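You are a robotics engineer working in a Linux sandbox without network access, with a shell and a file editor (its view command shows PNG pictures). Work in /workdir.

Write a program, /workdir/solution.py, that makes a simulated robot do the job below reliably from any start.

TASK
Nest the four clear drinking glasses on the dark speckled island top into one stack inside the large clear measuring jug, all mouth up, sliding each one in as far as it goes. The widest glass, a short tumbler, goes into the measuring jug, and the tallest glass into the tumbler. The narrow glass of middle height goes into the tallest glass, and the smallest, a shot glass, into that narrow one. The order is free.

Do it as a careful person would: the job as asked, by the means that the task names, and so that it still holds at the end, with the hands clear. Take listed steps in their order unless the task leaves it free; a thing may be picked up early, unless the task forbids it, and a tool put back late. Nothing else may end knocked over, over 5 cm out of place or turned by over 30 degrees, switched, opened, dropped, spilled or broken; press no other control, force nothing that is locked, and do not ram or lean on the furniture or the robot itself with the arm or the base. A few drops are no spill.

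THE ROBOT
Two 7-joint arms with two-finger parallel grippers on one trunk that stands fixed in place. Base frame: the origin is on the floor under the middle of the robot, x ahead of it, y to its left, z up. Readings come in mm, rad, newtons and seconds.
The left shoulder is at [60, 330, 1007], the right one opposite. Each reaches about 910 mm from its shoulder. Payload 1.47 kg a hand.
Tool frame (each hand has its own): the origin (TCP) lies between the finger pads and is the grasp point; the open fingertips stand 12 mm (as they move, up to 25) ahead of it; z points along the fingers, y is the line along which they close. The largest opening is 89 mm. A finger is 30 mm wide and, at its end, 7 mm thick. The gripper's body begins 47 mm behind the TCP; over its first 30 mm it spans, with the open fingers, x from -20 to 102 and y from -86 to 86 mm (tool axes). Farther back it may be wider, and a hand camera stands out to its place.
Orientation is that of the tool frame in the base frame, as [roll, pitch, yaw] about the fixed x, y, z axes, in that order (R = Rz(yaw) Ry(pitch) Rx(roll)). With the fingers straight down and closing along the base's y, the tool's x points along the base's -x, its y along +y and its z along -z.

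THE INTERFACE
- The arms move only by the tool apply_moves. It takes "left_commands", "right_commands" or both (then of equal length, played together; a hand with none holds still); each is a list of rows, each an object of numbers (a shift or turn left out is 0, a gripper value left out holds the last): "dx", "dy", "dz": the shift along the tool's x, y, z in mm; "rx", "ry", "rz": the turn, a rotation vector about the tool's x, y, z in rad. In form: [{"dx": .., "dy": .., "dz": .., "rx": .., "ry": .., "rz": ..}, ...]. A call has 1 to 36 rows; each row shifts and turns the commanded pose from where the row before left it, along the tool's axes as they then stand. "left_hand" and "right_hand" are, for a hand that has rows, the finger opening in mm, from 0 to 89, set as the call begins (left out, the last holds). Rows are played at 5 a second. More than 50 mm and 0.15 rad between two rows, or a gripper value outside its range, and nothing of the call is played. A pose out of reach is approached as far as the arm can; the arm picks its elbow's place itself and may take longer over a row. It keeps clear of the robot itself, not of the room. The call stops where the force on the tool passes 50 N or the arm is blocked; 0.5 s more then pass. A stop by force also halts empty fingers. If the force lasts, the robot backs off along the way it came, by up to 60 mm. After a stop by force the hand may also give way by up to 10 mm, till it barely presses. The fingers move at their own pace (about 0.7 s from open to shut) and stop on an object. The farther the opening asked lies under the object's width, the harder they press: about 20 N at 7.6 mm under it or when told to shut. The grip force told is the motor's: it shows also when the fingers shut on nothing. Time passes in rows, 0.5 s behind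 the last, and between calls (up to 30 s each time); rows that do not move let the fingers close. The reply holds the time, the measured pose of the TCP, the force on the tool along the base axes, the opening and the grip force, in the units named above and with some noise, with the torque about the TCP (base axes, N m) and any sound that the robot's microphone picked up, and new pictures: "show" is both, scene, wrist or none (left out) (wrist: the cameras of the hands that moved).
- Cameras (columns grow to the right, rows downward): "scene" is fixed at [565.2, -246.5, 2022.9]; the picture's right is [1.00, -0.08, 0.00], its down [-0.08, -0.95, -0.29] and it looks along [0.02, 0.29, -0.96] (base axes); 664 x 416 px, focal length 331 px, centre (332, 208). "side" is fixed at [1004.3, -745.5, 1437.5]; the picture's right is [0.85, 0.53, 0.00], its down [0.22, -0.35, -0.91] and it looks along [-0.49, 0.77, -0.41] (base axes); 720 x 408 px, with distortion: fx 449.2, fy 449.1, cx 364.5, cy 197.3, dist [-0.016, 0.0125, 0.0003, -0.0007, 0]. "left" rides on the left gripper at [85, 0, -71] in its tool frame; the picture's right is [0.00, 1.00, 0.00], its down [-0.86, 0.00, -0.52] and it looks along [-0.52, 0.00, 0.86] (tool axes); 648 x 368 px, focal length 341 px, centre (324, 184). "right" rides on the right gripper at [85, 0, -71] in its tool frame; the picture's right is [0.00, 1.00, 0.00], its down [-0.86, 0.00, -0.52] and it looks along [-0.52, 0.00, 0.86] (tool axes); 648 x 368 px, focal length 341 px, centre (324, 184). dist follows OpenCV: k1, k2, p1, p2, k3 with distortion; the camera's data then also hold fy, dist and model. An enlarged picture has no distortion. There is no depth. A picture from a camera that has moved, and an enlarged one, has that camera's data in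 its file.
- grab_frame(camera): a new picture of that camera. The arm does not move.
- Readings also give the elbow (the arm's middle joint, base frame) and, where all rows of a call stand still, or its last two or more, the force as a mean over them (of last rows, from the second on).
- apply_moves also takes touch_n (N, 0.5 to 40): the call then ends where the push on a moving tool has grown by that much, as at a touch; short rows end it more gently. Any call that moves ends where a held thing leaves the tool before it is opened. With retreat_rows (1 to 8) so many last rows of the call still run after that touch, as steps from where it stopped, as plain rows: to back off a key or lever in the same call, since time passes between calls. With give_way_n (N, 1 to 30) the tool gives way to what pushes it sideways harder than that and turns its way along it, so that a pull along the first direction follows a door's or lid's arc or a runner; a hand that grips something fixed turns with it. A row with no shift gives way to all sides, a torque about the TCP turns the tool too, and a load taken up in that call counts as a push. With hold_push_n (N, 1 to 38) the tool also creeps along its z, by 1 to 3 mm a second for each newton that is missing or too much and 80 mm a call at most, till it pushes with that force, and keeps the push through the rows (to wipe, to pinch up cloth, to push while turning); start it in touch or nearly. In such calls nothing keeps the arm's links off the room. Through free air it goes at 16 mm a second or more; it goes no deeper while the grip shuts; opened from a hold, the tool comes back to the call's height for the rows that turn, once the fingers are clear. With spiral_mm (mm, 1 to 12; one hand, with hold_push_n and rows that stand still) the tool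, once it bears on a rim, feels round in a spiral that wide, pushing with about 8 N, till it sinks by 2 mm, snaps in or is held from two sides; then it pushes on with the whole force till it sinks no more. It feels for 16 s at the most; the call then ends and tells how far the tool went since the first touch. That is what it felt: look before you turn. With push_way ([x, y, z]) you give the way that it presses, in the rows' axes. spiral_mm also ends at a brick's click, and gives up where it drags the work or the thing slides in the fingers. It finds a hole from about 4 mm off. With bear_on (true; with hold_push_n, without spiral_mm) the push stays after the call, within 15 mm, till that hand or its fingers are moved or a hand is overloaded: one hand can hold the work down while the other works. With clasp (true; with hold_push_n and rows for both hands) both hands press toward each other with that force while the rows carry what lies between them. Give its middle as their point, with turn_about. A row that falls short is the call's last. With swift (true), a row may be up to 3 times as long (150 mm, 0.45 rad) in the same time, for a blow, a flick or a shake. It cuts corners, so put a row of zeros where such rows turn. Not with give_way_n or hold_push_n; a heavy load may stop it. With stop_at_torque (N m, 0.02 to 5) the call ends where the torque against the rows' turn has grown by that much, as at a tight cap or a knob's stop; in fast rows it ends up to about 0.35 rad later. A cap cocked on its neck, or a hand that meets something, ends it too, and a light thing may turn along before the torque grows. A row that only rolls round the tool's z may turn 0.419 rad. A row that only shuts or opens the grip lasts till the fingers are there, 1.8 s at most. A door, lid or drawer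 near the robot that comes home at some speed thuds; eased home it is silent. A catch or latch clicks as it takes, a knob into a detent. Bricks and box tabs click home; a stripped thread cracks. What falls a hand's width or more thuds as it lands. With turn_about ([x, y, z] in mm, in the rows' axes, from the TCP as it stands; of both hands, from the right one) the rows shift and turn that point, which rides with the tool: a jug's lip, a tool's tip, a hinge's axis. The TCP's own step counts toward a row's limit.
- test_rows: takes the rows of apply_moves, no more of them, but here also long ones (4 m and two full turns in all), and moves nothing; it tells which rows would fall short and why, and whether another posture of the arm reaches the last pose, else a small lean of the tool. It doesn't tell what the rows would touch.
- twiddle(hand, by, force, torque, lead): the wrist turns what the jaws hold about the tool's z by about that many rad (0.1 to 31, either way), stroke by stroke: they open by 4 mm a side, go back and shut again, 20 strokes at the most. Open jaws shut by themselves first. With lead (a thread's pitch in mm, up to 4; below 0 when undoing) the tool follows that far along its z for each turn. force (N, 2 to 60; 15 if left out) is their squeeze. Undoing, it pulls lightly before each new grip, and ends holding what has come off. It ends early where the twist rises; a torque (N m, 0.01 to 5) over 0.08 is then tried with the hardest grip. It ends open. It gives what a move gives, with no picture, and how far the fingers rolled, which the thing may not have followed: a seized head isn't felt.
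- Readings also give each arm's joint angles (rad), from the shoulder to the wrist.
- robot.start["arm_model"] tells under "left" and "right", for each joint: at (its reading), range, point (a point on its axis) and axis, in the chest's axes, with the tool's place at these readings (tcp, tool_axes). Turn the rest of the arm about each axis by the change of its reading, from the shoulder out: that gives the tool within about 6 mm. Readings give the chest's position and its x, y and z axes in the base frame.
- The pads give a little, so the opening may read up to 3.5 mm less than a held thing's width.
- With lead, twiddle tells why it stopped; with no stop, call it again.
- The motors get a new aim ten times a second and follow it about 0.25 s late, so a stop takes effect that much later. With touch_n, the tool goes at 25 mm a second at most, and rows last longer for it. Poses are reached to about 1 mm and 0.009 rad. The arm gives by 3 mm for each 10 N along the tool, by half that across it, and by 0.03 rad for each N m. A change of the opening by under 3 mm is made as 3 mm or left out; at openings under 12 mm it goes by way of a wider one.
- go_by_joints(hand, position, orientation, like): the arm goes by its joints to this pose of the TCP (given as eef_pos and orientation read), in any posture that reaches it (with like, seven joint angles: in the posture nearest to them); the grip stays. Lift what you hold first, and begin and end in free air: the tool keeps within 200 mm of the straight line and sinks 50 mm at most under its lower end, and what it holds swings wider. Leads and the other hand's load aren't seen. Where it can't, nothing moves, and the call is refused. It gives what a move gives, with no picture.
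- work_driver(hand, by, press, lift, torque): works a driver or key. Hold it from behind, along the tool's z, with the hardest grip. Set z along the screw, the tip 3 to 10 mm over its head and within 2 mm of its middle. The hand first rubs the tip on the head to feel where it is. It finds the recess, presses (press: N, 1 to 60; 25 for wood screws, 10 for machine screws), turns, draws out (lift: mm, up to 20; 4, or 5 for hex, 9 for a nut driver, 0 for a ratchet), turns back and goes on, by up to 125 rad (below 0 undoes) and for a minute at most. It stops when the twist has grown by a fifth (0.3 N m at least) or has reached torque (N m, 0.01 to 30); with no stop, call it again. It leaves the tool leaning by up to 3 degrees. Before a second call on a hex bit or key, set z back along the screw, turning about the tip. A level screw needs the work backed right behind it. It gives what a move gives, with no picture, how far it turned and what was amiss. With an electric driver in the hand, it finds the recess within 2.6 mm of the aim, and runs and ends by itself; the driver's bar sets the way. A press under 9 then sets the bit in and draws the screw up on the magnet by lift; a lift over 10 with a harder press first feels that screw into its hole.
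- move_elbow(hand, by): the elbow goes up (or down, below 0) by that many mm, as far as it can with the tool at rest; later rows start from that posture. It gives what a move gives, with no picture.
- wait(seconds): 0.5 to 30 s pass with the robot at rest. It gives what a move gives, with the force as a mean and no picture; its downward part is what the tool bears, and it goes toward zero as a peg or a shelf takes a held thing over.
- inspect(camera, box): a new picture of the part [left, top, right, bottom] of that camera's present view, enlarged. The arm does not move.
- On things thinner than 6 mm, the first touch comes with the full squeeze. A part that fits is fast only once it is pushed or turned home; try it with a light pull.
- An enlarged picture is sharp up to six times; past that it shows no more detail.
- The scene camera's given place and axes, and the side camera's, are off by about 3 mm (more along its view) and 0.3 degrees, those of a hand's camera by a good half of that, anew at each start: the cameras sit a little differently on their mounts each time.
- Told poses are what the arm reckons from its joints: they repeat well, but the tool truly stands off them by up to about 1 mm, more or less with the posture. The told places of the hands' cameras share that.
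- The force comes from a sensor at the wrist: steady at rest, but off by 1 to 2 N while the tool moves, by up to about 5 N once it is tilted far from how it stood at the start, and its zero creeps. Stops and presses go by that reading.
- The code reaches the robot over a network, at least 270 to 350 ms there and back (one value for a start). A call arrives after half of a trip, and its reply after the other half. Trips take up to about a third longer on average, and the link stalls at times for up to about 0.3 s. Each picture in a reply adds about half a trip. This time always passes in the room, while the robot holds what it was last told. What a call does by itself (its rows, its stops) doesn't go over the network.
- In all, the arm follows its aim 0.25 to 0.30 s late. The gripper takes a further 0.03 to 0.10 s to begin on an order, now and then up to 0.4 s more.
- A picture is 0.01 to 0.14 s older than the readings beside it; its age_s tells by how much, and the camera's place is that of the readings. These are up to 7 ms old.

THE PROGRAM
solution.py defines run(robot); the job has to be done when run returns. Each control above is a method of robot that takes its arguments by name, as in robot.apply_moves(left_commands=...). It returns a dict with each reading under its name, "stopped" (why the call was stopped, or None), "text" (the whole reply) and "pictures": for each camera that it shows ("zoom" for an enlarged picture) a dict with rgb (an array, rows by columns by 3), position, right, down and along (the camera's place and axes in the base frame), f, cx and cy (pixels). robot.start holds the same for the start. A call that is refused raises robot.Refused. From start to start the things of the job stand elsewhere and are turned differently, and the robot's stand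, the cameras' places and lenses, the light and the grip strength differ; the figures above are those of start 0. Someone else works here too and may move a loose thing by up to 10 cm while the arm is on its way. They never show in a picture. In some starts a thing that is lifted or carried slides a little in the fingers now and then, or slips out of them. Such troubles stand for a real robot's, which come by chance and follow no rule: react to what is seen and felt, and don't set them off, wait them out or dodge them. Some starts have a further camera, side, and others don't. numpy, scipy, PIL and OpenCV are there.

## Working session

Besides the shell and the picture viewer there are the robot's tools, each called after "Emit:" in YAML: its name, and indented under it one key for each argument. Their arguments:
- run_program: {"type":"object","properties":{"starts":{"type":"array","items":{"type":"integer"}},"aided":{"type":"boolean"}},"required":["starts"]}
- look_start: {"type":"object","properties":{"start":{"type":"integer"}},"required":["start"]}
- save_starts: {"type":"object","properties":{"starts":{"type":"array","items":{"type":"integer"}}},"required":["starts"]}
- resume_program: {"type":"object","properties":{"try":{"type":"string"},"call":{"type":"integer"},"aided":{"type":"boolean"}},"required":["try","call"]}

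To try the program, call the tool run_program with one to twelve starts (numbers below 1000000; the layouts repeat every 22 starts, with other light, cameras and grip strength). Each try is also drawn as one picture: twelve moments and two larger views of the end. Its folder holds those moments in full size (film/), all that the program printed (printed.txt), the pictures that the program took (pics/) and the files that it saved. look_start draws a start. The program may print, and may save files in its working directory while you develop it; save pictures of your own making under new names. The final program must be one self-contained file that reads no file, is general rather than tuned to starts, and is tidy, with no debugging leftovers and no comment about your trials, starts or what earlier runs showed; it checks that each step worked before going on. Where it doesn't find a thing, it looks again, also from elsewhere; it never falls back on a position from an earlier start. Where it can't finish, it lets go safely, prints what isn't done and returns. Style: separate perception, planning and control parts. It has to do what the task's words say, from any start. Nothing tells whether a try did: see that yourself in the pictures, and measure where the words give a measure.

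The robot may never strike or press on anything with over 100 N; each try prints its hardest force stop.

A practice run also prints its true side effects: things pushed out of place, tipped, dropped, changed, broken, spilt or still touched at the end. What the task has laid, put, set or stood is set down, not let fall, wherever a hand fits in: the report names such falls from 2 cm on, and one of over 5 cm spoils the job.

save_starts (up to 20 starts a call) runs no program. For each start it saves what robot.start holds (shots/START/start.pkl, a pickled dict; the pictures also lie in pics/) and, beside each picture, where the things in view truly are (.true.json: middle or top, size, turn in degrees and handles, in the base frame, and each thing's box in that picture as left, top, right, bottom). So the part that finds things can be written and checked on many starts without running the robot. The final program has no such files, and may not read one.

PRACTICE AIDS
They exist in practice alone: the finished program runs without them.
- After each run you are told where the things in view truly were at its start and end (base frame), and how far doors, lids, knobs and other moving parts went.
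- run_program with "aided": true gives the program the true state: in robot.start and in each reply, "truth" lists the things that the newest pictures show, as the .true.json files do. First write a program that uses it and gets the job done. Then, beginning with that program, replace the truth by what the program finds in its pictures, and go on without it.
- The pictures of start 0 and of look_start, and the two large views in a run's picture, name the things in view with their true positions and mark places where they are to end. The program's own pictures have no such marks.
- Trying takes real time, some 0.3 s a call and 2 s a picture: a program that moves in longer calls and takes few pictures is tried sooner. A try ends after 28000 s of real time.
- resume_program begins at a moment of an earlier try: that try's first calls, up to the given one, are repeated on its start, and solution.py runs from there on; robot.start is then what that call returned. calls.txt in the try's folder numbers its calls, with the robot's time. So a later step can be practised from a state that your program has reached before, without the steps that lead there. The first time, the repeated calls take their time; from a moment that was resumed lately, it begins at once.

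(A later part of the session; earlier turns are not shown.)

```bash
cd /workdir && cat src/d_plan.py
```

```text
# ----------------------------------------------------------------------------
# Planning
# ----------------------------------------------------------------------------

WRIST_BACK, WRIST_ASIDE = 247.0, 76.0   # the wrist joint, from the TCP
ARM_REACH = 644.0                       # shoulder to wrist, all but stretched
ARM_FOLD = 205.0                        # the same, folded up
LEANS = np.arange(10.0, 71.0, 3.0)
SKEWS = (0.0, 8.0, -8.0, 16.0, -16.0, 26.0, -26.0, 38.0, -38.0, 50.0, -50.0)
GRIP_DEPTH = {JUG: 26.0, TUMBLER: 18.0, TALL: 24.0, NARROW: 18.0, SHOT: 18.0}
LEAN_COST = {JUG: 0.3, TUMBLER: 2.5, TALL: 0.8, NARROW: 1.5, SHOT: 0.8}
LEAST_CLEARANCE = 5.0
LIFT = 15.0
TIGHT = 9.0                             # the cost of a pick with barely any room


@dataclass(frozen=True)
class Scene:
    """Where the vessels are, which glasses are nested, and what else there is."""
    places: dict
    handle: float
    clutter: Clutter
    nested: frozenset = frozenset()
    jug_home: np.ndarray = None     # set while the jug is stood aside
    failed: tuple = ()              # grips that have not worked

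    def foot_z(self, vessel):
        if vessel not in self.nested:
            return TOP_Z
        return self.foot_z(HOST[vessel]) + vessel.seat

    def rim(self, vessel):
        return np.r_[self.places[vessel], self.foot_z(vessel) + vessel.height]

    def seated_rim(self, glass):
        return replace(self, nested=self.nested | {glass}).rim(glass)[2]

    def load(self, vessel):
        """The vessel and the glasses that are in it."""
        guest = GUEST.get(vessel)
        return (vessel,) + (self.load(guest) if guest in self.nested else ())

    def outermost(self, vessel):
        return self.outermost(HOST[vessel]) if vessel in self.nested else vessel

    def nest(self, vessel):
        return self.load(self.outermost(vessel))

    def rim_heights(self, vessel):
        return {g: self.rim(g)[2] for g in self.nest(vessel) if g is not JUG}

    def visible_nests(self):
        """{vessel: rim heights} for the empty jug and each outermost glass."""
        first = TUMBLER if TUMBLER in self.nested else JUG
        return {v: self.rim_heights(v) for v in VESSELS
                if v is first or v in GLASSES and v not in self.nested}

    def seen_at(self, vessel, xy):
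        """The scene with the vessel's whole nest shifted so that it is at xy."""
        shift = xy - self.places[vessel]
        places = {**self.places, **{v: self.places[v] + shift for v in self.nest(vessel)}}
        aside = self.jug_home is not None and length(places[JUG] - self.jug_home) > 22
        return replace(self, places=places, jug_home=self.jug_home if aside else None)

    def moved(self, vessel, xy, nested=False):
        """The scene after the vessel has been brought to xy, into its host or not."""
        scene = replace(self, nested=self.nested - {vessel}).seen_at(vessel, xy)
        return replace(scene, nested=self.nested | {vessel}) if nested else scene

    def _obstacles(self, xy, skip):
        """(level distance from the points xy, top) for each obstacle."""
        def post(middle, radius, top):
            return np.linalg.norm(xy - middle, axis=-1) - radius, top

        clutter = self.clutter
        yield np.zeros(xy.shape[:-1]), TOP_Z
        yield clutter.grid.read(clutter.distance, xy), TOP_Z + clutter.height
        for vessel, place in self.places.items():
            if vessel not in skip:
                yield post(place, vessel.radius, self.rim(vessel)[2])
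        if JUG not in skip:
            jug, way = self.places[JUG], heading(self.handle)
            yield post(jug - way * (SPOUT_REACH - 20), 20, TOP_Z + JUG.height)
            for reach in (HANDLE_REACH - 12, HANDLE_REACH - 30):
                yield post(jug + way * reach, 14, TOP_Z + HANDLE_HEIGHT)

    def clearance(self, points, skip):
        """The least distance between the points and anything not skipped."""
        return min(np.hypot(np.maximum(aside, 0), np.maximum(points[..., 2] - top, 0)).min()
                   for aside, top in self._obstacles(points[..., :2], skip))

    def roof(self, xy, skip, margin):
        """The height of the tallest thing within the margin of each place."""
        return np.max([np.where(aside < margin, top, TOP_Z)
                       for aside, top in self._obstacles(xy, skip)], axis=0)

    def free_spots(self, glass, hands, count):
        """Bare spots for the glass, those best reached by the hands first."""
        cells = self.clutter.grid.places()[self.clutter.room > 20]
        cells = cells[self.roof(cells, self.load(glass), 85) <= TOP_Z]
        if self.jug_home is not None:
            cells = cells[np.linalg.norm(cells - self.jug_home, axis=-1) > 180]
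        effort = np.max([np.abs(np.linalg.norm(cells - SHOULDER[hand][:2], axis=-1) - 560)
                         for hand in hands], axis=0)
        cells = cells[np.argsort(effort)]
        spots = []
        while len(cells) and len(spots) < count:
            spots.append(cells[0])
            cells = cells[np.linalg.norm(cells - cells[0], axis=-1) > 110]
        return spots

    def jug_can_glide(self, spot):
        """Whether the jug gets to the spot in a straight line just above the top."""
        outline = np.r_[SPOKES * SPOUT_REACH, [heading(self.handle) * (HANDLE_REACH + 5)]]
        swept = np.linspace(self.places[JUG], spot, 12)[2:, None] + outline
        return (self.clutter.grid.read(self.clutter.room, spot) > 10
                and self.roof(swept, (JUG,), 12).max() <= TOP_Z)


def tool_axes(azimuth, lean):
    """The fingers point down, leaning toward the azimuth, the camera on that side."""
    return Rotation.from_euler("xyz", [180.0, -lean, azimuth], degrees=True).as_matrix()


def turned(vectors, angle):
    """The vectors, turned about the vertical."""
    cos, sin = np.cos(np.radians(angle)), np.sin(np.radians(angle))
    x, y, z = np.moveaxis(vectors, -1, 0)
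    return np.stack([x * cos - y * sin, x * sin + y * cos, z + 0 * cos], axis=-1)


def hand_shape(gap):
    """Points on the fingers, their links, the gripper, its camera and its plug,
    and the wrist, in the tool frame."""
    half, tip = gap / 2, fingertip(gap)
    blocks = (((-15, 15), (half + 7,), (tip, tip - 20, tip - 40)),
              ((-8, 8), (half + 14,), (tip - 10, tip - 25)),
              ((-14, 14), (half + 20,), (tip - 45,)),
              ((-7, 7), (half + 30, half + 42), (tip - 62, tip - 80)),
              ((-25, 25), (0, 25, 52), (-47, -70)),
              ((-36, 36), (0, 25, 48), (-100, -125, -150)),
              ((-57,), (0, 22), (-82, -105, -128)),
              ((68, 104), (17,), (-52, -90)))
    points = [(x, side * y, z) for block in blocks
              for x, y, z in itertools.product(*block) for side in (-1, 1)]
    for radius, z in ((43, -170), (43, -195), (85, -205), (110, -220), (122, -247)):
        points += [(*xy, z) for xy in radius * heading(np.arange(120.0, 241.0, 15.0))]
    return np.array(points, float)


FOREARM = np.array([(back, aside, 0.25 * back - 48) for back in range(0, 301, 25)
                    for aside in (-70, -35, 0, 35, 70)], float)


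class Grip:
    """How a hand takes a vessel, at some lean: a glass across its rim, the jug
    by the wall on its left (side 1) or right (side -1).
    A station (x, y, z, skew) says where the rim's middle is, and how far the
    hand is turned about it from pointing straight away from the shoulder."""

    def __init__(self, hand, vessel, lean, side=0):
        self.hand, self.vessel, self.side = hand, vessel, side
        self.depth = GRIP_DEPTH[vessel]
        self.lift = LIFT if side else self.depth + 10   # clear of a glass left behind
        self.width = JUG_WALL_WIDTH if side else 2 * vessel.radius - 1
        self.open_gap = min(FULL_GAP, self.width + 24)
        self.set_lean(lean)

    def set_lean(self, lean):
        self.lean = lean
        slope = np.tan(np.radians(max(lean, 1.0)))
        ahead = min(self.depth / slope, 2 * FINGER_HALF_WIDTH * np.cos(np.radians(lean)))
        corner = np.array([min((self.depth * slope - ahead) / 2, 4.0),
                           self.side * self.vessel.ring_radius, -self.depth])
        axes = tool_axes(0.0, lean)
        self.tcp = corner - axes @ [-FINGER_HALF_WIDTH, 0.0, fingertip(self.width)]
        self.along = axes[:, 2]
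        self.camera = self.tcp + axes @ HAND_CAMERA
        self.wrist = self.tcp - axes @ [WRIST_ASIDE, 0.0, WRIST_BACK]
        self.shape = self.tcp + hand_shape(self.open_gap) @ axes.T

    def is_like(self, other):
        return ((self.hand, self.vessel, self.side) == (other.hand, other.vessel, other.side)
                and abs(self.lean - other.lean) < 5)

    def azimuth(self, stations):
        away = stations[..., :2] - SHOULDER[self.hand][:2]
        return np.degrees(np.arctan2(away[..., 1], away[..., 0])) + stations[..., 3]

    def station(self, rim, azimuth):
        return np.r_[rim, azimuth - self.azimuth(np.r_[rim, 0.0])]

    def station_of(self, tcp, axes):
        azimuth = bearing(axes[:, 1]) + 90
        station = self.station(tcp - turned(self.tcp, azimuth), azimuth)
        return np.r_[station[:3], (station[3] + 180) % 360 - 180]

    def pose(self, station):
        azimuth = self.azimuth(station)
        return station[:3] + turned(self.tcp, azimuth), tool_axes(azimuth, self.lean)

    def shifted(self, station, ahead=0.0, up=0.0):
        azimuth = self.azimuth(station)
        return self.station(station[:3] + np.r_[ahead * heading(azimuth), up], azimuth)

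    def hover(self, station):
        """The station from which the open hand looks at a rim."""
        return self.shifted(station, -30 * np.sin(np.radians(self.lean)), 30 + self.depth)

    def stretch(self, stations):
        """How far the wrist has to be from the shoulder."""
        azimuth = self.azimuth(stations)
        flange = (stations[..., :3] + turned(self.tcp - WRIST_BACK * self.along, azimuth)
                  - SHOULDER[self.hand])
        along = np.sum(flange * turned(self.along, azimuth), axis=-1)
        across = np.sqrt(np.maximum(np.sum(flange ** 2, axis=-1) - along ** 2, 0))
        return np.hypot(along, across - WRIST_ASIDE)

    def body(self, stations, loaded=False):
        """Points on the hand, the forearm and the held glass, for each station."""
        shape = self.shape
        if loaded:
            foot = np.c_[SPOKES[::3] * self.vessel.radius, [-self.vessel.height] * 12]
            shape = np.r_[shape, foot]
        azimuth, rims = self.azimuth(stations)[:, None], stations[:, None, :3]
        wrist = rims + turned(self.wrist, azimuth)
        home = SHOULDER[self.hand] - wrist
        back = np.degrees(np.arctan2(home[..., 1], home[..., 0]))
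        return np.concatenate([rims + turned(shape, azimuth),
                               wrist + turned(FOREARM, back)], axis=1)


def grips_for(vessel):
    sides = (1, -1) if vessel is JUG else (0,)
    return [Grip(hand, vessel, lean, side)
            for lean, hand, side in itertools.product(LEANS, SHOULDER, sides)]


def high_way(grip, corners, height):
    """Stations along the corners, at that height or as high as the arm gets."""
    way = np.concatenate([np.linspace(a, b, int(length((b - a)[:2]) / 12) + 2)
                          for a, b in zip(corners, corners[1:])])
    heights = np.arange(height, TOP_Z, -3.0)
    columns = np.repeat(way[:, None], len(heights), axis=1)
    columns[..., 2] = heights
    way[:, 2] = heights[np.maximum(grip.stretch(columns), ARM_REACH + 2).argmin(axis=1)]
    return way


def plan_way(scene, grip, start, end, loaded):
    """Stations from above start to above end, over everything, or None. Where
    the arm can't reach that high, the way runs lower, if need be round things."""
    if loaded and grip.vessel is JUG:
        return np.array([start, end])
    skip = scene.load(grip.vessel) if loaded else ()
    tallest = max(scene.rim(v)[2] for v in scene.places if v not in skip)
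    height = tallest + (grip.vessel.height + 23 if loaded else grip.depth + 35)
    bends = [[]] + [[base + np.r_[reach * way, 0, 0]] for reach in (70, 140)
                    for base in (start, end) for way in SPOKES[::3]]
    for bend in bends:
        way = high_way(grip, [start, *bend, end], height)
        if grip.stretch(way).max() > ARM_REACH + 2:
            continue
        points = grip.body(way, loaded)
        if (points[..., 2] - scene.roof(points[..., :2], skip, 10)).min() > 6:
            return way
    return None


def off_centre(grip):
    """How far beyond the jug's middle the tumbler goes, so that a leaning hand
    gets deep enough into the jug's mouth."""
    return float(np.clip(0.6 * (grip.lean - 33), 0.0, 11.0))


def pick_stations(scene, grip, skew):
    """Where the hand looks at the vessel, grips it, and has lifted it."""
    grasp = np.r_[scene.rim(grip.vessel), skew]
    if grip.side:
        from_handle = grip.azimuth(grasp) + 90 * grip.side - scene.handle
        if abs(np.sin(np.radians(from_handle))) < 0.62:     # at the handle or the spout
            return None
    return np.array([grip.hover(grasp), grasp, grip.shifted(grasp, -3.0, grip.lift)])


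def put_stations(scene, grip, spot, skew):
    """Where the loaded hand looks at the goal, then its way in, to the end.
    The goal is a spot on the top or, with none, the glass's host."""
    glass = grip.vessel
    if spot is not None:
        end = np.r_[spot, TOP_Z + glass.height, skew]
        return np.array([grip.shifted(end, up=LIFT), end])
    host = HOST[glass]
    end = np.r_[scene.places[host], scene.seated_rim(glass), skew]
    over = scene.rim(host)[2] + glass.height + 8 - end[2]
    highest = max(scene.rim(v)[2] for v in scene.nest(host)) + glass.height + 10 - end[2]
    if host is JUG:
        entry = [(-15.0, over), (-15.0, over - 25), (off_centre(grip), 42.0),
                 (off_centre(grip), 0.0)]
    elif host is TUMBLER:
        entry = [(-18.0, highest), (0.0, over), (0.0, 0.0)]
    else:
        entry = [(0.0, highest), (0.0, 0.0)]
    return np.array([grip.shifted(end, *step) for step in [(-55.0, highest + 6), *entry]])


def allow_for(grip, put, shift, tilt):
    """The stations of a glass that sits shifted and tilted in the hand: its foot
    is aimed at the host's mouth, and its rim at the end of the way."""
    standing_out = np.clip(put[:, 2:3] - put[-1][2], 0.0, grip.vessel.height)
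    swing = standing_out * np.tan(np.radians(tilt)) * heading(grip.azimuth(put[-1]))
    return put - np.pad(swing, ((0, 0), (0, 2))) - np.r_[shift[:2], min(shift[2], 0.0), 0.0]


def best_stations(scene, grip, stations_at, skip, skews=SKEWS):
    """(cost, stations) for the skew that best suits reach and clearance."""
    best = (np.inf, None)
    for skew in skews:
        cost = 0.05 * abs(skew)
        if cost >= best[0]:
            break
        stations = stations_at(skew)
        if stations is None:
            continue
        stretch = grip.stretch(stations)
        if stretch.max() > ARM_REACH or stretch.min() < ARM_FOLD:
            continue
        clearance = scene.clearance(grip.body(stations), skip)
        cost += 0.12 * max(stretch.max() - 622, 0) + 0.03 * max(28 - clearance, 0) ** 2
        if clearance >= LEAST_CLEARANCE and cost < best[0]:
            best = (cost, stations)
    return best


def plan_pick(scene, grip, ignored=()):
    return best_stations(scene, grip, lambda skew: pick_stations(scene, grip, skew),
                         scene.load(grip.vessel) + ignored)


def plan_put(scene, grip, spot, lifted):
    """The jug keeps the turn that it had at the station `lifted`."""
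    vessel, skews = grip.vessel, SKEWS
    if vessel is JUG:
        skews = grip.station(np.r_[spot, TOP_Z], grip.azimuth(lifted))[3:]
    skip = scene.load(vessel) + (scene.nest(HOST[vessel]) if spot is None else ())
    return best_stations(scene, grip, lambda skew: put_stations(scene, grip, spot, skew),
                         skip, skews)


def plan_twist(scene, grip, station):
    """The station turned by half a facet, to the side with more room, or None."""
    skews = sorted((station[3] - FACET / 2, station[3] + FACET / 2), key=abs)
    _, turns = best_stations(scene, grip, lambda skew: np.array([[*station[:3], skew]]),
                             scene.nest(grip.vessel), skews)
    return None if turns is None else turns[0]


def plan_clear_look(scene, grip, put):
    """A station farther back, from which the camera sees past the held glass."""
    glass, host = grip.vessel, HOST[grip.vessel]
    ahead, _, above = grip.camera
    drop = above + put[0][2] - scene.rim(host)[2]
    back = ahead + (glass.radius - ahead) * drop / above + host.radius
    return grip.shifted(put[-1], -np.clip(back, 90.0, 240.0), put[0][2] - put[-1][2])


def plan_retreat(scene, grip, station):
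    """Stations that take the open hand up out of a nest and back for a look."""
    top = max(scene.rim(v)[2] for v in scene.nest(grip.vessel)) + grip.depth
    clear = np.r_[station[:2], top + 15, station[3]]
    return [clear, grip.shifted(clear, -40 * np.sin(np.radians(grip.lean)), 45.0)]


@dataclass(order=True)
class Move:
    """One vessel, with what is in it, goes into its host or to a spot on the top."""
    cost: float
    grip: Grip = field(compare=False)
    spot: np.ndarray = field(compare=False)
    pick: np.ndarray = field(compare=False)
    put: np.ndarray = field(compare=False)

    def outcome(self, scene):
        return scene.moved(self.grip.vessel, self.put[-1][:2], self.spot is None)


def approach_start(grip, station):
    """A station in free air, from which the hand comes to the given one."""
    away = station[:2] - SHOULDER[grip.hand][:2]
    nearest = 400 + 250 * np.sin(np.radians(grip.lean))
    back = np.clip(length(away) - nearest, 0.0, 150.0)
    return np.r_[station[:2] - away / length(away) * back, TOP_Z + 250, station[3]]


def plan_move(scene, vessel, spot):
    """The best way to bring the vessel to the spot or into its host, or None."""
    moves = []
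    for grip in grips_for(vessel):
        cost = (10 + LEAN_COST[vessel] * (grip.lean / 30) ** 2
                + 3 * sum(map(grip.is_like, scene.failed)))
        if sum(move.cost < cost for move in moves) >= 4:
            continue
        pick_cost, pick = plan_pick(scene, grip)
        if pick is None:
            continue
        put_cost, put = plan_put(scene, grip, spot, pick[2])
        if put is not None:
            moves.append(Move(cost + pick_cost + put_cost, grip, spot, pick, put))
    for move in sorted(moves):
        grip, (hover, _, lifted) = move.grip, move.pick
        if (plan_way(scene, grip, approach_start(grip, hover), hover, False) is not None
                and plan_way(scene, grip, lifted, move.put[0], True) is not None):
            return move
    return None


def glass_moves(scene, glass, may_stand):
    """The moves of a glass into its host and, if it may, to a handier spot."""
    in_jug = scene.outermost(HOST[glass]) is JUG
    spots = []
    if (scene.jug_home is None if in_jug else glass is not TALL):
        spots.append(None)
    if may_stand:
        spots += scene.free_spots(glass, SHOULDER, 1)
    return list(filter(None, (plan_move(scene, glass, spot) for spot in spots)))


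def plan_nesting(scene):
    """The cheapest moves that finish the job or, failing that, get farthest.
    Where one hand can't reach both a glass and its host, one of the two is
    first stood where both hands reach it."""
    order = itertools.count()
    queue = [(0.0, next(order), scene, [])]
    visited, farthest = set(), (len(scene.nested), [])
    while queue and len(visited) < 80:
        _, _, state, moves = heapq.heappop(queue)
        stood = frozenset(move.grip.vessel for move in moves if move.spot is not None)
        if (state.nested, stood) in visited:
            continue
        visited.add((state.nested, stood))
        if len(state.nested) > farthest[0]:
            farthest = (len(state.nested), moves)
        if len(state.nested) == len(GLASSES):
            break
        for glass in GLASSES:
            if glass in state.nested:
                continue
            for move in glass_moves(state, glass, glass not in stood):
                after = move.outcome(state)
                estimate = (sum(m.cost for m in moves) + move.cost
                            + 13 * (len(GLASSES) - len(after.nested)))
                heapq.heappush(queue, (estimate, next(order), after, moves + [move]))
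    return farthest[1]


def pick_cost(scene, glass, ignored):
    return min(plan_pick(scene, grip, ignored)[0] for grip in grips_for(glass))


def hemmed_in(scene, jug_place):
    """The glasses that the jug, standing at that place, keeps the hands from."""
    scene = scene.seen_at(JUG, jug_place)
    return [glass for glass in GLASSES if glass not in scene.nested
            and pick_cost(scene, glass, GLASSES) > pick_cost(scene, glass, VESSELS) + TIGHT]


def plan_jug_aside(scene, glass):
    """The jug's best move out of the way to the glass, or None."""
    options = []
    for reach, way in itertools.product((70, 110, 150, 190), SPOKES[::2]):
        spot = scene.places[JUG] + reach * way
        if scene.jug_can_glide(spot):
            after = scene.seen_at(JUG, spot)
            cost = min(pick_cost(after, glass, ()), pick_cost(after, glass, GLASSES) + TIGHT)
            options.append((cost + 0.01 * reach, spot))
    moves = []
    for cost, spot in sorted(options, key=lambda option: option[0])[:12]:
        move = plan_move(scene, JUG, spot) if np.isfinite(cost) else None
        if move:
            moves.append(replace(move, cost=move.cost + cost))
    return min(moves, default=None)


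def plan_next(scene):
    """The move to make now, or None. A glass that stands too close behind the
    jug is fetched first: the jug is stood aside for that, and then put back."""
    if scene.jug_home is not None:
        for glass in hemmed_in(scene, scene.jug_home):
            moves = glass_moves(scene, glass, True) or [
                move for other in GLASSES if other not in scene.nested
                for move in glass_moves(scene, other, True)
                if glass_moves(move.outcome(scene), glass, True)]
            if moves:
                return min(moves)
        return plan_move(scene, JUG, scene.jug_home)
    if TALL not in scene.nested:
        for glass in hemmed_in(scene, scene.places[JUG]):
            move = plan_jug_aside(scene, glass)
            if move:
                return move
    return next(iter(plan_nesting(scene)), None)


def vantage(hand, xy, lean=43.0):
    """A pose high above everything from which the hand's camera sees a place."""
    away = xy - SHOULDER[hand][:2]
    wrist = tool_axes(0.0, lean) @ [-WRIST_ASIDE, 0.0, -WRIST_BACK]
    z = TOP_Z + 360
    farthest = np.sqrt(600 ** 2 - (z + wrist[2] - SHOULDER[hand][2]) ** 2) - wrist[0]
    reach = np.clip(length(away) - max(60.0, 5.0 * lean - 95), 110 - wrist[0], farthest)
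    return (np.r_[SHOULDER[hand][:2] + reach * heading(bearing(away)), z],
            tool_axes(bearing(away), lean))


def rest_pose(hand):
    azimuth = 40.0 if hand == "left" else -40.0
    return (np.r_[SHOULDER[hand][:2] + 340 * heading(azimuth), TOP_Z + 360],
            tool_axes(azimuth, 20.0))


def nearer_hand(xy):
    return min(SHOULDER, key=lambda hand: length(xy - SHOULDER[hand][:2]))


def flanks(xy):
    """Two places left and right of xy, from above which it is seen from both sides."""
    aside = 70.0 * heading(bearing(xy - SHOULDER[nearer_hand(xy)][:2]) + 90)
    return [xy + aside, xy - aside]


def search_places():
    """Places from above which all that the arms reach is seen."""
    return [shoulder[:2] + reach * heading(azimuth * np.sign(shoulder[1]))
            for shoulder in SHOULDER.values()
            for azimuth in (-20, 5, 30, 55) for reach in (450, 750)]
```

```bash
cd /workdir && cat src/e_ctrl.py | head -420
```

```text
# ----------------------------------------------------------------------------
# Control
# ----------------------------------------------------------------------------

MAX_ROWS, MAX_TURN = 36, 0.12
FAST, LOADED, STEADY, GENTLE, CREEP = 45.0, 28.0, 14.0, 5.0, 2.0    # mm a row
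TOUCH = 4.0                                                         # N
ELBOW_UP = [-0.35, -0.5, 0.0, 1.7, 0.0, 1.5, 0.0]


class Surprise(Exception):
    """A step has not gone as planned."""


class Stuck(Exception):
    """The job can't be finished."""


def rows_through(poses, step):
    """Rows of apply_moves that lead from the first pose through the others."""
    points = np.array([point for point, _ in poses])
    turns = Rotation.from_matrix([axes for _, axes in poses])
    spans = np.maximum(np.linalg.norm(np.diff(points, axis=0), axis=1) / step,
                       (turns[:-1].inv() * turns[1:]).magnitude() / MAX_TURN)
    marks = np.r_[0.0, np.cumsum(spans + 1e-6)]
    ticks = np.linspace(0.0, marks[-1], int(np.ceil(marks[-1])) + 1)
    points = np.stack([np.interp(ticks, marks, values) for values in points.T], axis=1)
    turns = Slerp(marks, turns)(ticks)
    back = turns[:-1].inv()
    rows = np.c_[back.apply(np.diff(points, axis=0)), (back * turns[1:]).as_rotvec()]
    return [dict(zip(("dx", "dy", "dz", "rx", "ry", "rz"), row)) for row in rows.tolist()]


class Arm:
    """One arm with its fingers and its camera."""

    def __init__(self, robot, hand):
        self.robot, self.hand = robot, hand
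        self.parked = False
        self.sight_error = 0.0      # how much too high its camera sees things
        self._note(robot.start)

    def _note(self, reply):
        self.tcp = np.array(reply[f"{self.hand}_eef_pos"], float)
        self.axes = Rotation.from_euler("xyz", reply[f"{self.hand}_orientation"]).as_matrix()
        self.gap = reply[f"{self.hand}_finger_gap"]
        self.pressing = reply[f"{self.hand}_grip_force"] > 8
        self.joints = reply[f"{self.hand}_joint angles"]
        return reply

    def _play(self, rows, **options):
        return self._note(
            self.robot.apply_moves(**{f"{self.hand}_commands": rows}, **options))

    def follow(self, poses, step, **options):
        """Moves through the poses. Gives why it was stopped, or None."""
        self.parked = False
        rows = rows_through([(self.tcp, self.axes), *poses], step)
        for first in range(0, len(rows), MAX_ROWS):
            stopped = self._play(rows[first:first + MAX_ROWS], **options)["stopped"]
            if stopped:
                return stopped
        return None

    def go(self, poses, step):
        """Moves through free air."""
        stopped = self.follow(poses, step)
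        if stopped or length(self.tcp - poses[-1][0]) > 8:
            raise Surprise(stopped or f"the {self.hand} hand fell short")

    def feel(self, poses, step=GENTLE):
        """Moves slowly. Gives whether a touch has ended the move."""
        return self.follow(poses, step, touch_n=TOUCH) is not None

    def swing(self, tcp, axes):
        """Goes to a high pose in an arc round the shoulder."""
        middle = SHOULDER[self.hand][:2]
        ends = [(length(p[:2] - middle), bearing(p[:2] - middle), p[2])
                for p in (self.tcp, tcp)]
        turns = Rotation.from_euler("z", [[-end[1]] for end in ends], degrees=True)
        between = Slerp([0, 1], turns * Rotation.from_matrix([self.axes, axes]))
        poses = []
        for share, (reach, azimuth, z) in zip(np.linspace(0, 1, 11), np.linspace(*ends, 11)):
            turn = Rotation.from_euler("z", azimuth, degrees=True) * between(share)
            poses.append((np.r_[middle + reach * heading(azimuth), z], turn.as_matrix()))
        self.go(poses[1:], FAST)

    def set_gap(self, gap):
        """Works the fingers and waits till they are there or press on something.
        Gives whether they are there."""
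        closing = gap < self.gap
        for _ in range(3):
            self._play([{}] * 2, **{f"{self.hand}_hand": float(np.clip(gap, 0, FULL_GAP))})
            if abs(self.gap - gap) < 1.0:
                return True
            if closing and self.pressing:
                break
        return False

    def raise_elbow(self):
        """Brings back an elbow that has swung aside, before a joint runs out."""
        if abs(self.joints[2]) > 0.6:
            with suppress(self.robot.Refused):
                self._note(self.robot.move_elbow(hand=self.hand, by=150.0))

    def park(self):
        if self.parked:
            return
        tcp, axes = rest_pose(self.hand)
        try:
            self._note(self.robot.go_by_joints(
                hand=self.hand, position=tcp.tolist(), like=ELBOW_UP,
                orientation=Rotation.from_matrix(axes).as_euler("xyz").tolist()))
        except self.robot.Refused:
            self.swing(tcp, axes)
        self.parked = True

    def view(self):
        picture = self._play([{}], show="wrist")["pictures"][self.hand]
        position = np.array(picture["position"]) - self.sight_error * UP
        return View({**picture, "position": position}, (self.tcp, self.axes, self.gap))


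class Job:
    """Looks, plans and moves, one glass at a time, till the stack stands."""

    MAX_MOVES, MAX_SURPRISES = 30, 8

    def __init__(self, robot):
        self.robot = robot
        self.arms = {hand: Arm(robot, hand) for hand in SHOULDER}
        self.scene = Scene(dict.fromkeys(VESSELS, np.zeros(2)), 0.0, None)

    def use(self, hand):
        """The arm, with the other one out of its way."""
        for arm in self.arms.values():
            if arm.hand != hand:
                arm.park()
        return self.arms[hand]

    # Looking

    def overview(self):
        """The scene camera's view, put together from four enlarged quarters."""
        rows, columns = self.robot.start["pictures"]["scene"]["rgb"].shape[:2]
        tiles = [[self.robot.inspect(camera="scene", box=[
            left, top, left + columns // 2, top + rows // 2])["pictures"]["zoom"]
            for left in (0, columns // 2)] for top in (0, rows // 2)]
        rgb = np.vstack([np.hstack([tile["rgb"] for tile in row]) for row in tiles])
        return View({**tiles[0][0], "rgb": rgb})

    def look_at(self, places, looked):
        """Views of those places from above that are not yet among `looked`."""
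        def sweep(xy):
            hand = nearer_hand(xy)
            return hand, bearing(xy - SHOULDER[hand][:2]) * -np.sign(SHOULDER[hand][1])

        for xy in sorted(places, key=sweep):
            if all(length(xy - other) > 100 for other in looked):
                looked.append(xy)
                arm = self.use(nearer_hand(xy))
                arm.swing(*vantage(arm.hand, xy))
                yield arm.view()

    def survey(self):
        """Finds the vessels and all else afresh, searching more widely if need be."""
        for arm in self.arms.values():
            arm.park()
        views, looked = [self.overview()], []
        spotter = Spotter(self.scene.visible_nests())
        spotter.add(views[0])
        for wide in (False, False, True, False):
            places = [side for xy, _ in spotter.verdict().values() for side in flanks(xy)]
            if wide and spotter.missing():
                places = search_places()
            for view in self.look_at(places, looked):
                views.append(view)
                spotter.add(view)
        for vessel in spotter.missing():
            raise Stuck(f"the {vessel.name} is nowhere seen standing")
        scene = self.scene
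        for vessel, (xy, _) in spotter.verdict().items():
            scene = scene.seen_at(vessel, xy)
        if length(scene.places[TUMBLER] - scene.places[JUG]) < JUG.foot_radius:
            scene = scene.moved(TUMBLER, scene.places[TUMBLER], nested=True)
        self.scene = replace(scene, handle=find_handle(views, scene.places[JUG]),
                             clutter=map_clutter(views, {v: scene.rim(v) for v in VESSELS}))

    def locate(self, view, vessel):
        """Corrects the vessel's place from a near view. Gives how far off it was."""
        scene = self.scene
        xy = scene.places[vessel]
        for half in (16.0, 130.0):
            found = (find_jug(view, xy, half) if vessel is JUG
                     else find_rim(view, scene.rim_heights(vessel), xy, half))
            if found is not None:
                self.scene = scene.seen_at(vessel, found)
                return length(found - xy)
        raise Surprise(f"the {vessel.name} is not where it should be")

    def measure_load(self, view, grip):
        """(shift, tilt) of the held glass from its planned place in the hand. The
        view is left blind to its rim, so that it shows only what is behind."""
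        station = self.station(grip)
        lift = station[2] - self.scene.rim(grip.vessel)[2]
        rims = {g: z + lift for g, z in self.scene.rim_heights(grip.vessel).items()}
        shift = find_held_rim(view, rims, station[:2]) if rims else None
        if shift is None:
            return np.zeros(3), 0.0
        middles = {glass: np.r_[station[:2], z] + shift for glass, z in rims.items()}
        innermost = list(rims)[-1]
        tilt = find_held_tilt(view, innermost, middles[innermost], grip.azimuth(station))
        for glass, middle in middles.items():
            view.hide_rim(middle - UP, glass.ring_radius)
        return shift, tilt

    # Moving

    def station(self, grip):
        arm = self.arms[grip.hand]
        return grip.station_of(arm.tcp, arm.axes)

    def holds(self, grip):
        arm = self.arms[grip.hand]
        return arm.pressing and abs(arm.gap - grip.width) < 4.5

    def check_hold(self, grip):
        if not self.holds(grip):
            raise Surprise(f"the {grip.vessel.name} is not in the hand")

    def rise(self, grip, height, step=CREEP):
        station = grip.shifted(self.station(grip), up=height)
        self.arms[grip.hand].follow([grip.pose(station)], step)

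    def travel(self, grip, end, loaded):
        """Goes up, across and down to a station."""
        arm = self.arms[grip.hand]
        way = plan_way(self.scene, grip, self.station(grip), end, loaded)
        if way is None:
            raise Surprise(f"no way is free for the {grip.hand} hand")
        legs = [(way, LOADED if loaded else FAST)]
        if way[0][2] > self.station(grip)[2] + 3:
            legs.insert(0, (way[:1], GENTLE if loaded else STEADY))
        for leg, step in legs:
            arm.raise_elbow()
            arm.go([grip.pose(station) for station in leg], step)
        if way[-1][2] > end[2] + 8 and arm.feel([grip.pose(end)]):
            raise Surprise(f"the {grip.hand} hand has met something")

    def withdraw(self, grip):
        """Takes the empty hand up and back into free air."""
        arm, station = self.arms[grip.hand], self.station(grip)
        free = approach_start(grip, station)
        way = high_way(grip, [station, free], max(free[2], station[2]))
        for leg in (way[:1], way[1:]):
            arm.follow([grip.pose(station) for station in leg], LOADED)
        arm.raise_elbow()

    def take(self, move):
        """Grips and lifts the vessel. Gives False if it stands elsewhere now."""
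        grip, (hover, grasp, _) = move.grip, move.pick
        arm = self.use(grip.hand)
        arm.set_gap(grip.open_gap)
        arm.swing(*grip.pose(approach_start(grip, hover)))
        self.travel(grip, hover, False)
        if self.locate(arm.view(), grip.vessel) > 10:
            return False
        if grip.vessel is JUG and self.scene.jug_home is None:
            self.scene = replace(self.scene, jug_home=self.scene.places[JUG])
        grasp = grip.station(self.scene.rim(grip.vessel), grip.azimuth(grasp))
        if arm.feel([grip.pose(grip.shifted(grasp, up=grip.depth + 3)), grip.pose(grasp)]):
            raise Surprise(f"the fingers have met the {grip.vessel.name}")
        arm.set_gap(0.0)
        self.check_hold(grip)
        self.lift(grip, grasp)
        return True

    def lift(self, grip, grasp):
        """Lifts the gripped vessel off the top and sees that it stays as gripped.
        While it still stands, its known height shows the camera's error."""
        arm = self.arms[grip.hand]
        gap, (shift, _) = arm.gap, self.measure_load(arm.view(), grip)
        arm.sight_error = float(np.clip(arm.sight_error + shift[2], -8.0, 8.0))
        arm.go([grip.pose(grip.shifted(grasp, -3.0, grip.lift))], GENTLE)
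        shift, tilt = self.measure_load(arm.view(), grip)
        self.check_hold(grip)
        if shift[2] < -5 or abs(tilt) > 4 or gap - arm.gap > 1.2:
            raise Surprise(f"the {grip.vessel.name} has slid in the fingers")

    def let_go(self, grip):
        """Opens the fingers no more than it takes. If their links press on the
        jug's mouth they would lift it, so then they give way, and the hand rises."""
        arm = self.arms[grip.hand]
        gap = arm.gap + (4.0 if grip.vessel is TUMBLER else 10.0)
        for _ in range(4):
            if arm.set_gap(gap):
                return
            arm.set_gap(arm.gap - 3.5)
            self.rise(grip, 4.0)

    def stand(self, grip, spot):
        """Sets the held vessel down on the top."""
        _, put = plan_put(self.scene, grip, spot, self.station(grip))
        if put is None:
            raise Surprise(f"the {grip.vessel.name} can't be set down there")
        if length(self.station(grip)[:2] - spot) > 8:
            self.travel(grip, put[0], True)
        self.check_hold(grip)
        self.lower(grip)
        if self.station(grip)[2] > put[-1][2] + grip.depth:
            raise Surprise(f"the {grip.vessel.name} has met something")
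        self.let_go(grip)
        self.scene = self.scene.moved(grip.vessel, self.station(grip)[:2])

    def lower(self, grip):
        """Lowers the held vessel straight down till it rests on something."""
        arm, station = self.arms[grip.hand], self.station(grip)
        for above, step in ((LIFT, GENTLE), (-8.0, CREEP)):
            drop = station[2] - TOP_Z - grip.vessel.height - above
            if drop > 3 and arm.feel([grip.pose(grip.shifted(station, up=-drop))], step):
                break

    def aim(self, grip):
        """Brings the held glass upright over its host. Gives the rest of its way."""
        arm, glass, host = self.arms[grip.hand], grip.vessel, HOST[grip.vessel]
        for _ in range(4):
            _, put = plan_put(self.scene, grip, None, None)
            if put is None:
                break
            self.travel(grip, put[0], True)
            view = arm.view()
            self.check_hold(grip)
            shift, tilt = self.measure_load(view, grip)
            try:
                moved = self.locate(view, host)
            except Surprise:
                self.travel(grip, plan_clear_look(self.scene, grip, put), True)
                view = arm.view()
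                shift, tilt = self.measure_load(view, grip)
                moved = self.locate(view, host)
            if abs(tilt) > 3.5:
                grip.set_lean(grip.lean - tilt)
            elif moved < 10:
                put = allow_for(grip, put_stations(self.scene, grip, None, put[-1][3]),
                                shift, tilt)
                arm.go([grip.pose(put[0]), grip.pose(put[1])], STEADY)
                return put[2:]
        raise Surprise(f"the {grip.hand} hand can't bring the {glass.name} to its place")

    def nest(self, grip):
        """Slides the held glass into its host."""
        arm, glass = self.arms[grip.hand], grip.vessel
        for _ in range(3):
            *way, end = self.aim(grip)
            near = grip.shifted(end, up=grip.depth + 16)
            touched = (arm.feel([grip.pose(station) for station in (*way, near)])
                       or arm.feel([grip.pose(grip.shifted(end, up=-12.0))], CREEP))
            if touched and self.station(grip)[2] - end[2] < 40 or not self.holds(grip):
                break
        else:
            raise Surprise(f"the {glass.name} does not go in")
        if glass is TUMBLER:
            self.rise(grip, 3.0)
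        if self.holds(grip):
            self.let_go(grip)
        self.scene = self.scene.moved(glass, self.station(grip)[:2], nested=True)
        if glass in (NARROW, SHOT):
            self.seat(grip)

    def seat(self, grip):
        """Feels whether the released glass still stands proud, wedged across its
        host's facets; then it is eased up, turned, and let slide in again."""
        arm, glass = self.arms[grip.hand], grip.vessel
        rims = self.scene.rim_heights(glass)
        level = max(rims[glass] + 6, *(z + 1.5 for g, z in rims.items()
                                       if g.radius > glass.radius))
        for _ in range(4):
            arm.set_gap(grip.width + 10)
            station = self.station(grip)
            station[2] = level + grip.depth
            arm.feel([grip.pose(station)])
            turn = plan_twist(self.scene, grip, grip.shifted(station, up=9.0))
            if turn is None or arm.set_gap(grip.width - 5):
                break
            arm.set_gap(0.0)
            self.rise(grip, 9.0)
            arm.follow([grip.pose(np.r_[turn[:3], skew])
                        for skew in np.linspace(station[3], turn[3], 7)], CREEP)
            arm.feel([grip.pose(grip.shifted(turn, up=-14.0))], CREEP)
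        arm.set_gap(grip.width + 10)

    def check_placed(self, grip):
        """Draws back and looks whether the vessel is as it has been put."""
        arm, vessel = self.arms[grip.hand], grip.vessel
        for station in plan_retreat(self.scene, grip, self.station(grip)):
            arm.follow([grip.pose(station)], STEADY)
        view = arm.view()
        self.locate(view, vessel)
        xy = self.scene.places[vessel]
        if (vessel is TUMBLER and vessel in self.scene.nested
                and find_jug(view, xy, 22.0, empty=False) is None):
            self.scene = self.scene.moved(TUMBLER, xy)
            raise Surprise("the jug is not seen round the tumbler")

    def carry_out(self, move):
        grip = move.grip
        if self.take(move):
            if move.spot is None:
                self.nest(grip)
            else:
                self.stand(grip, move.spot)
            self.check_placed(grip)
        self.withdraw(grip)

    def recover(self, grip):
        """Gets the hand empty and into free air, whatever it was at."""
        vessel, scene = grip.vessel, self.scene
        for spot in (scene.places[vessel], *scene.free_spots(vessel, [grip.hand], 3)):
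```

```bash
cd /workdir && sed -n 415,470p src/e_ctrl.py; cat build.sh; cat dev/log.py; cat lg.sh; ls dev runs | head -80; cat dev/ed.py; cat dev/pk.py
```

```text
        self.withdraw(grip)

    def recover(self, grip):
        """Gets the hand empty and into free air, whatever it was at."""
        vessel, scene = grip.vessel, self.scene
        for spot in (scene.places[vessel], *scene.free_spots(vessel, [grip.hand], 3)):
            if vessel is not JUG and self.holds(grip):
                with suppress(Surprise):
                    self.stand(grip, spot)
        if self.holds(grip):
            self.lower(grip)
        if self.arms[grip.hand].pressing:
            self.let_go(grip)
        self.withdraw(grip)
        self.scene = replace(self.scene, failed=(*scene.failed, grip))

    def undone(self):
        """What is left to do, in words."""
        left = [f"the {glass.name} is not in the {HOST[glass].name}"
                for glass in GLASSES if glass not in self.scene.nested]
        if self.scene.jug_home is not None:
            left.append(f"the {JUG.name} is not back in its place")
        return left

    def work(self):
        self.survey()
        for _ in range(self.MAX_MOVES):
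            if not self.undone():
                return
            move = plan_next(self.scene)
            if move is None:
                raise Stuck("no safe move is left")
            try:
                self.carry_out(move)
            except Surprise as surprise:
                print(f"Looking again: {surprise}.")
                self.recover(move.grip)
                if len(self.scene.failed) == self.MAX_SURPRISES:
                    raise Stuck("too much has gone amiss") from surprise
                self.survey()

    def run(self):
        try:
            self.work()
        except (Stuck, Surprise) as reason:
            print(f"Stopping: {reason}.")
        for arm in self.arms.values():
            with suppress(Surprise):
                arm.park()
        for item in self.undone():
            print(f"Not done: {item}.")


def run(robot):
    Job(robot).run()
#!/bin/bash
# build.sh final | dev | resurvey
cd /workdir
cat src/a_head.py src/b_perc.py src/c_perc2.py src/d_plan.py src/e_ctrl.py > solution.py
if [ "$1" != final ]; then cat dev/log.py >> solution.py; [ "$1" = resurvey ] && echo "RESURVEY=True" >> solution.py || echo "RESURVEY=False" >> solution.py; fi
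python -c "import solution"


# ---------------- development overlay ----------------
import pickle, sys, time, traceback
np.set_printoptions(precision=1,suppress=True,linewidth=200)
_print=print
def print(*a):
    with open('log.txt','a') as f:_print(*a,file=f)
    if str(a[0]).startswith(('Look','Not','The','Stop')):_print(*a)
NM={JUG:'measuring jug',TUMBLER:'tumbler',TALL:'tall glass',NARROW:'cider glass',SHOT:'tot glass'}
class Proxy:
    def __init__(s,r):
        s.r=r;s.start=r.start;s.Refused=r.Refused;s.truth={};s.n=0;s.last=r.start;s.upd(r.start);s.grip=None;s.old={}
    def upd(s,rep):
        s.fresh=set()
        for k in rep.get('truth') or []:
            s.truth[k['name']+('' if 'centre' in k else ' top')]=k
            if 'centre' in k:s.fresh.add(k['name'])
    def place(s,v):
        if v is JUG:return np.array(s.truth['measuring jug top']['top'][:2])
        return np.array(s.truth[NM[v]]['centre'][:2])
    def __getattr__(s,name):
        def call(**k):
            rep=getattr(s.r,name)(**k);s.n+=1;s.upd(rep)
            if 'clock' in rep:s.last=rep
            who=[f.name for f in traceback.extract_stack()[:-1] if f.name not in('_play','follow','<genexpr>','<listcomp>','carry_out','work','run')][-2:]
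            h=k.get('hand') or k.get('camera') or ('left' if 'left_commands' in k else 'right')
            line='%3d t%5.1f %s %s'%(s.n,s.last['clock'],'/'.join(who),h[0])
            if h in SHOULDER and h+'_eef_pos' in rep:
                line+=' %s gap %.1f/%.0f F%s q%s'%(np.array(rep[h+'_eef_pos']),rep[h+'_finger_gap'],rep[h+'_grip_force'],np.array(rep[h+'_force']),np.array(rep[h+'_joint angles']))
                g=s.grip
                if g and g.hand==h and NM[g.vessel] in s.fresh and rep[h+'_grip_force']>5:
                    t=s.truth[NM[g.vessel]];ax=Rotation.from_euler('xyz',rep[h+'_orientation']).as_matrix();st=g.station_of(np.array(rep[h+'_eef_pos']),ax)
                    line+=' HELD %s tilt %s'%(turned(np.r_[s.place(g.vessel),t['centre'][2]+g.vessel.height/2]-st[:3],-g.azimuth(st)),t['tilt'])
            for v in VESSELS:
                if NM[v] in s.fresh and not(s.grip and 'clock' in rep and v in JOB.scene.load(s.grip.vessel) and rep.get(s.grip.hand+'_grip_force',0)>5 and rep[s.grip.hand+'_finger_gap']>3):
                    t=s.truth[NM[v]];p=np.r_[t['centre'],t['tilt'],(t['yaw']-s.truth.get(NM[HOST.get(v,v)],t)['yaw']+18)%36-18 if v in(NARROW,SHOT) and length(s.place(v)-s.place(HOST[v]))<10 else 0]
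                    if v in s.old and length(p-s.old[v])>2.5:line+=' [%s now %s]'%(v.name,p.astype(int))
                    if v not in s.old or length(p-s.old[v])>2.5:s.old[v]=p
            if rep.get('stopped'):line+=' STOP '+('touch' if 'as much as was asked' in rep['stopped'] else rep['stopped'])
            for l in rep['text'].split('\n'):
                if 'sound' in l or 'heard' in l:line+=' SOUND '+l
            print(line)
            if rep.get('pictures'):
                p=dict(list(rep['pictures'].values())[0]);p['rgb']=cv2.imencode('.png',p['rgb'])[1]
                sc=JOB.scene
                pickle.dump(dict(pic=p,hand=h,who=who,state={a:b for a,b in s.last.items() if a not in('pictures','text','truth')},truth=dict(s.truth),fresh=s.fresh,
                    grip=s.grip and (s.grip.hand,s.grip.vessel.name,s.grip.lean,s.grip.side),nested=sc and [v.name for v in sc.nested],places=sc and {v.name:q for v,q in sc.places.items()}),open('p%03d_%s.pkl'%(s.n,who[0] if who[1]=='view' else who[1]),'wb'))
            return rep
        return call
def trim(v):
    t=PX.truth[NM[v]];return np.r_[t['centre'][:2],t['centre'][2]+v.height/2]
_loc=Job.locate
def locate(self,view,v):
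    r=_loc(self,view,v)
    print('       locate',v.name,'moved %.1f'%r,'err %s'%(self.scene.places[v]-PX.place(v)) if PX.truth else self.scene.places[v]);return r
Job.locate=locate
_ml=Job.measure_load
def measure_load(*a):
    r=_ml(*a);print('       held',r[0],'tilt %.1f'%r[1]);return r
Job.measure_load=measure_load
_sv=Job.survey
_vd=Spotter.verdict
def verdict(s):
    global SP
    SP=s;return _vd(s)
Spotter.verdict=verdict
def survey(self):
    PX.grip=None;_sv(self)
    for v,(xy,sure) in SP.verdict().items():
        print('       survey',v.name,len(SP.nests[v]),xy,sure,[round(g[0],2) for g in SP._guesses(v)[:3]],'err %s'%(xy-PX.place(v)) if PX.truth else '')
    pickle.dump(dict(places={v.name:p for v,p in self.scene.places.items()},handle=self.scene.handle,nested=[v.name for v in self.scene.nested],home=self.scene.jug_home,grid=vars(self.scene.clutter.grid),distance=self.scene.clutter.distance,room=self.scene.clutter.room),open('s%03d.pkl'%PX.n,'wb'))
Job.survey=survey
_co=Job.carry_out
def co(self,m):
    g=PX.grip=m.grip
    print('MOVE %s %s%s L%d s%d sk%d,%d c%d $%.0f'%(g.hand,g.vessel.name,'' if m.spot is None else str(m.spot.astype(int)),g.lean,g.side,m.pick[1][3],m.put[-1][3],self.scene.clearance(g.body(m.pick),self.scene.load(g.vessel)),m.cost),'cpu %.0f'%time.process_time())
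    _co(self,m)
    if RESURVEY:self.survey()
co.__name__='carry_out'
Job.carry_out=co
def run(robot):
    global PX,JOB
    PX=Proxy(robot);JOB=Job(PX)
    JOB.run()
#!/bin/bash
sed -e 's/ q\[[^]]*\]//' -e 's/  */ /g' -e 's/\[ /[/g' /workdir/runs/$1*/log.txt
dev:
base.py
data.py
e1.py
e2.py
e3.py
e4.py
e5.py
e6.py
e7.py
ed.py
fing.py
lay.py
log.py
ls.py
m1.py
pk.py
t1.py
t10.py
t2.py
t3.py
t4.py
t5.py
t6.py
t7.py
t8.py
t9.py
x1.py

runs:
003_start3
004_start3
005_start3
006_start3
007_start13
008_start13
008_start35
008_start57
009_start0
009_start1
009_start11
009_start14
009_start2
009_start3
009_start4
009_start5
009_start6
009_start7
009_start8
009_start9
010_start0
010_start3
010_start9
011_start0
011_start3
011_start9
012_start9
013_start9
014_start0
014_start1
014_start14
014_start2
014_start4
014_start5
014_start7
014_start8
015_start0
015_start10
015_start11
015_start12
015_start13
015_start14
015_start15
015_start3
015_start4
015_start6
015_start7
015_start8
016_start12
016_start16
def sub(f,a,b):
    f=f if '/' in f else 'src/'+f
    s=open(f).read();assert s.count(a)==1,(f,a,s.count(a));open(f,'w').write(s.replace(a,b))
def cut(f,a,z,b):
    f=f if '/' in f else 'src/'+f
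    s=open(f).read();i=s.index(a);j=s.index(z,i) if z else len(s);open(f,'w').write(s[:i]+b+s[j:])
import sys,time,pickle,glob,os
exec(''.join(open('/workdir/src/'+f).read() for f in('a_head.py','b_perc.py','c_perc2.py','d_plan.py')))
np.set_printoptions(precision=1,suppress=True,linewidth=200)
NM={JUG:'measuring jug',TUMBLER:'tumbler',TALL:'tall glass',NARROW:'cider glass',SHOT:'tot glass'}
BY={v.name:v for v in VESSELS}
def load(f):
    d=pickle.load(open(f,'rb'));p=d['pic'];p['rgb']=cv2.imdecode(p['rgb'],1);h=d['hand'];s=d['state'];tool=None
    if h in SHOULDER:tool=(np.array(s[h+'_eef_pos']),Rotation.from_euler('xyz',s[h+'_orientation']).as_matrix(),s[h+'_finger_gap'])
    d['tool']=tool;d['view']=View(p,tool);return d
def trim(d,v):
    t=d['truth']
    if v is JUG:return np.r_[t['measuring jug top']['top'][:2],1045]
    t=t[NM[v]];return np.r_[t['centre'][:2],t['centre'][2]+v.height/2]
def sheet(fs,n=2,scale=1,out='/workdir/v/a.png'):
    ims=[load(f)['pic']['rgb'][...,::-1] if isinstance(f,str) else f for f in fs];ims+=[ims[0]*0]*(-len(ims)%n)
    cv2.imwrite(out,cv2.resize(np.vstack([np.hstack(ims[i:i+n]) for i in range(0,len(ims),n)]),None,fx=scale,fy=scale,interpolation=cv2.INTER_AREA))
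if __name__=='__main__':sheet(sys.argv[1:])
```

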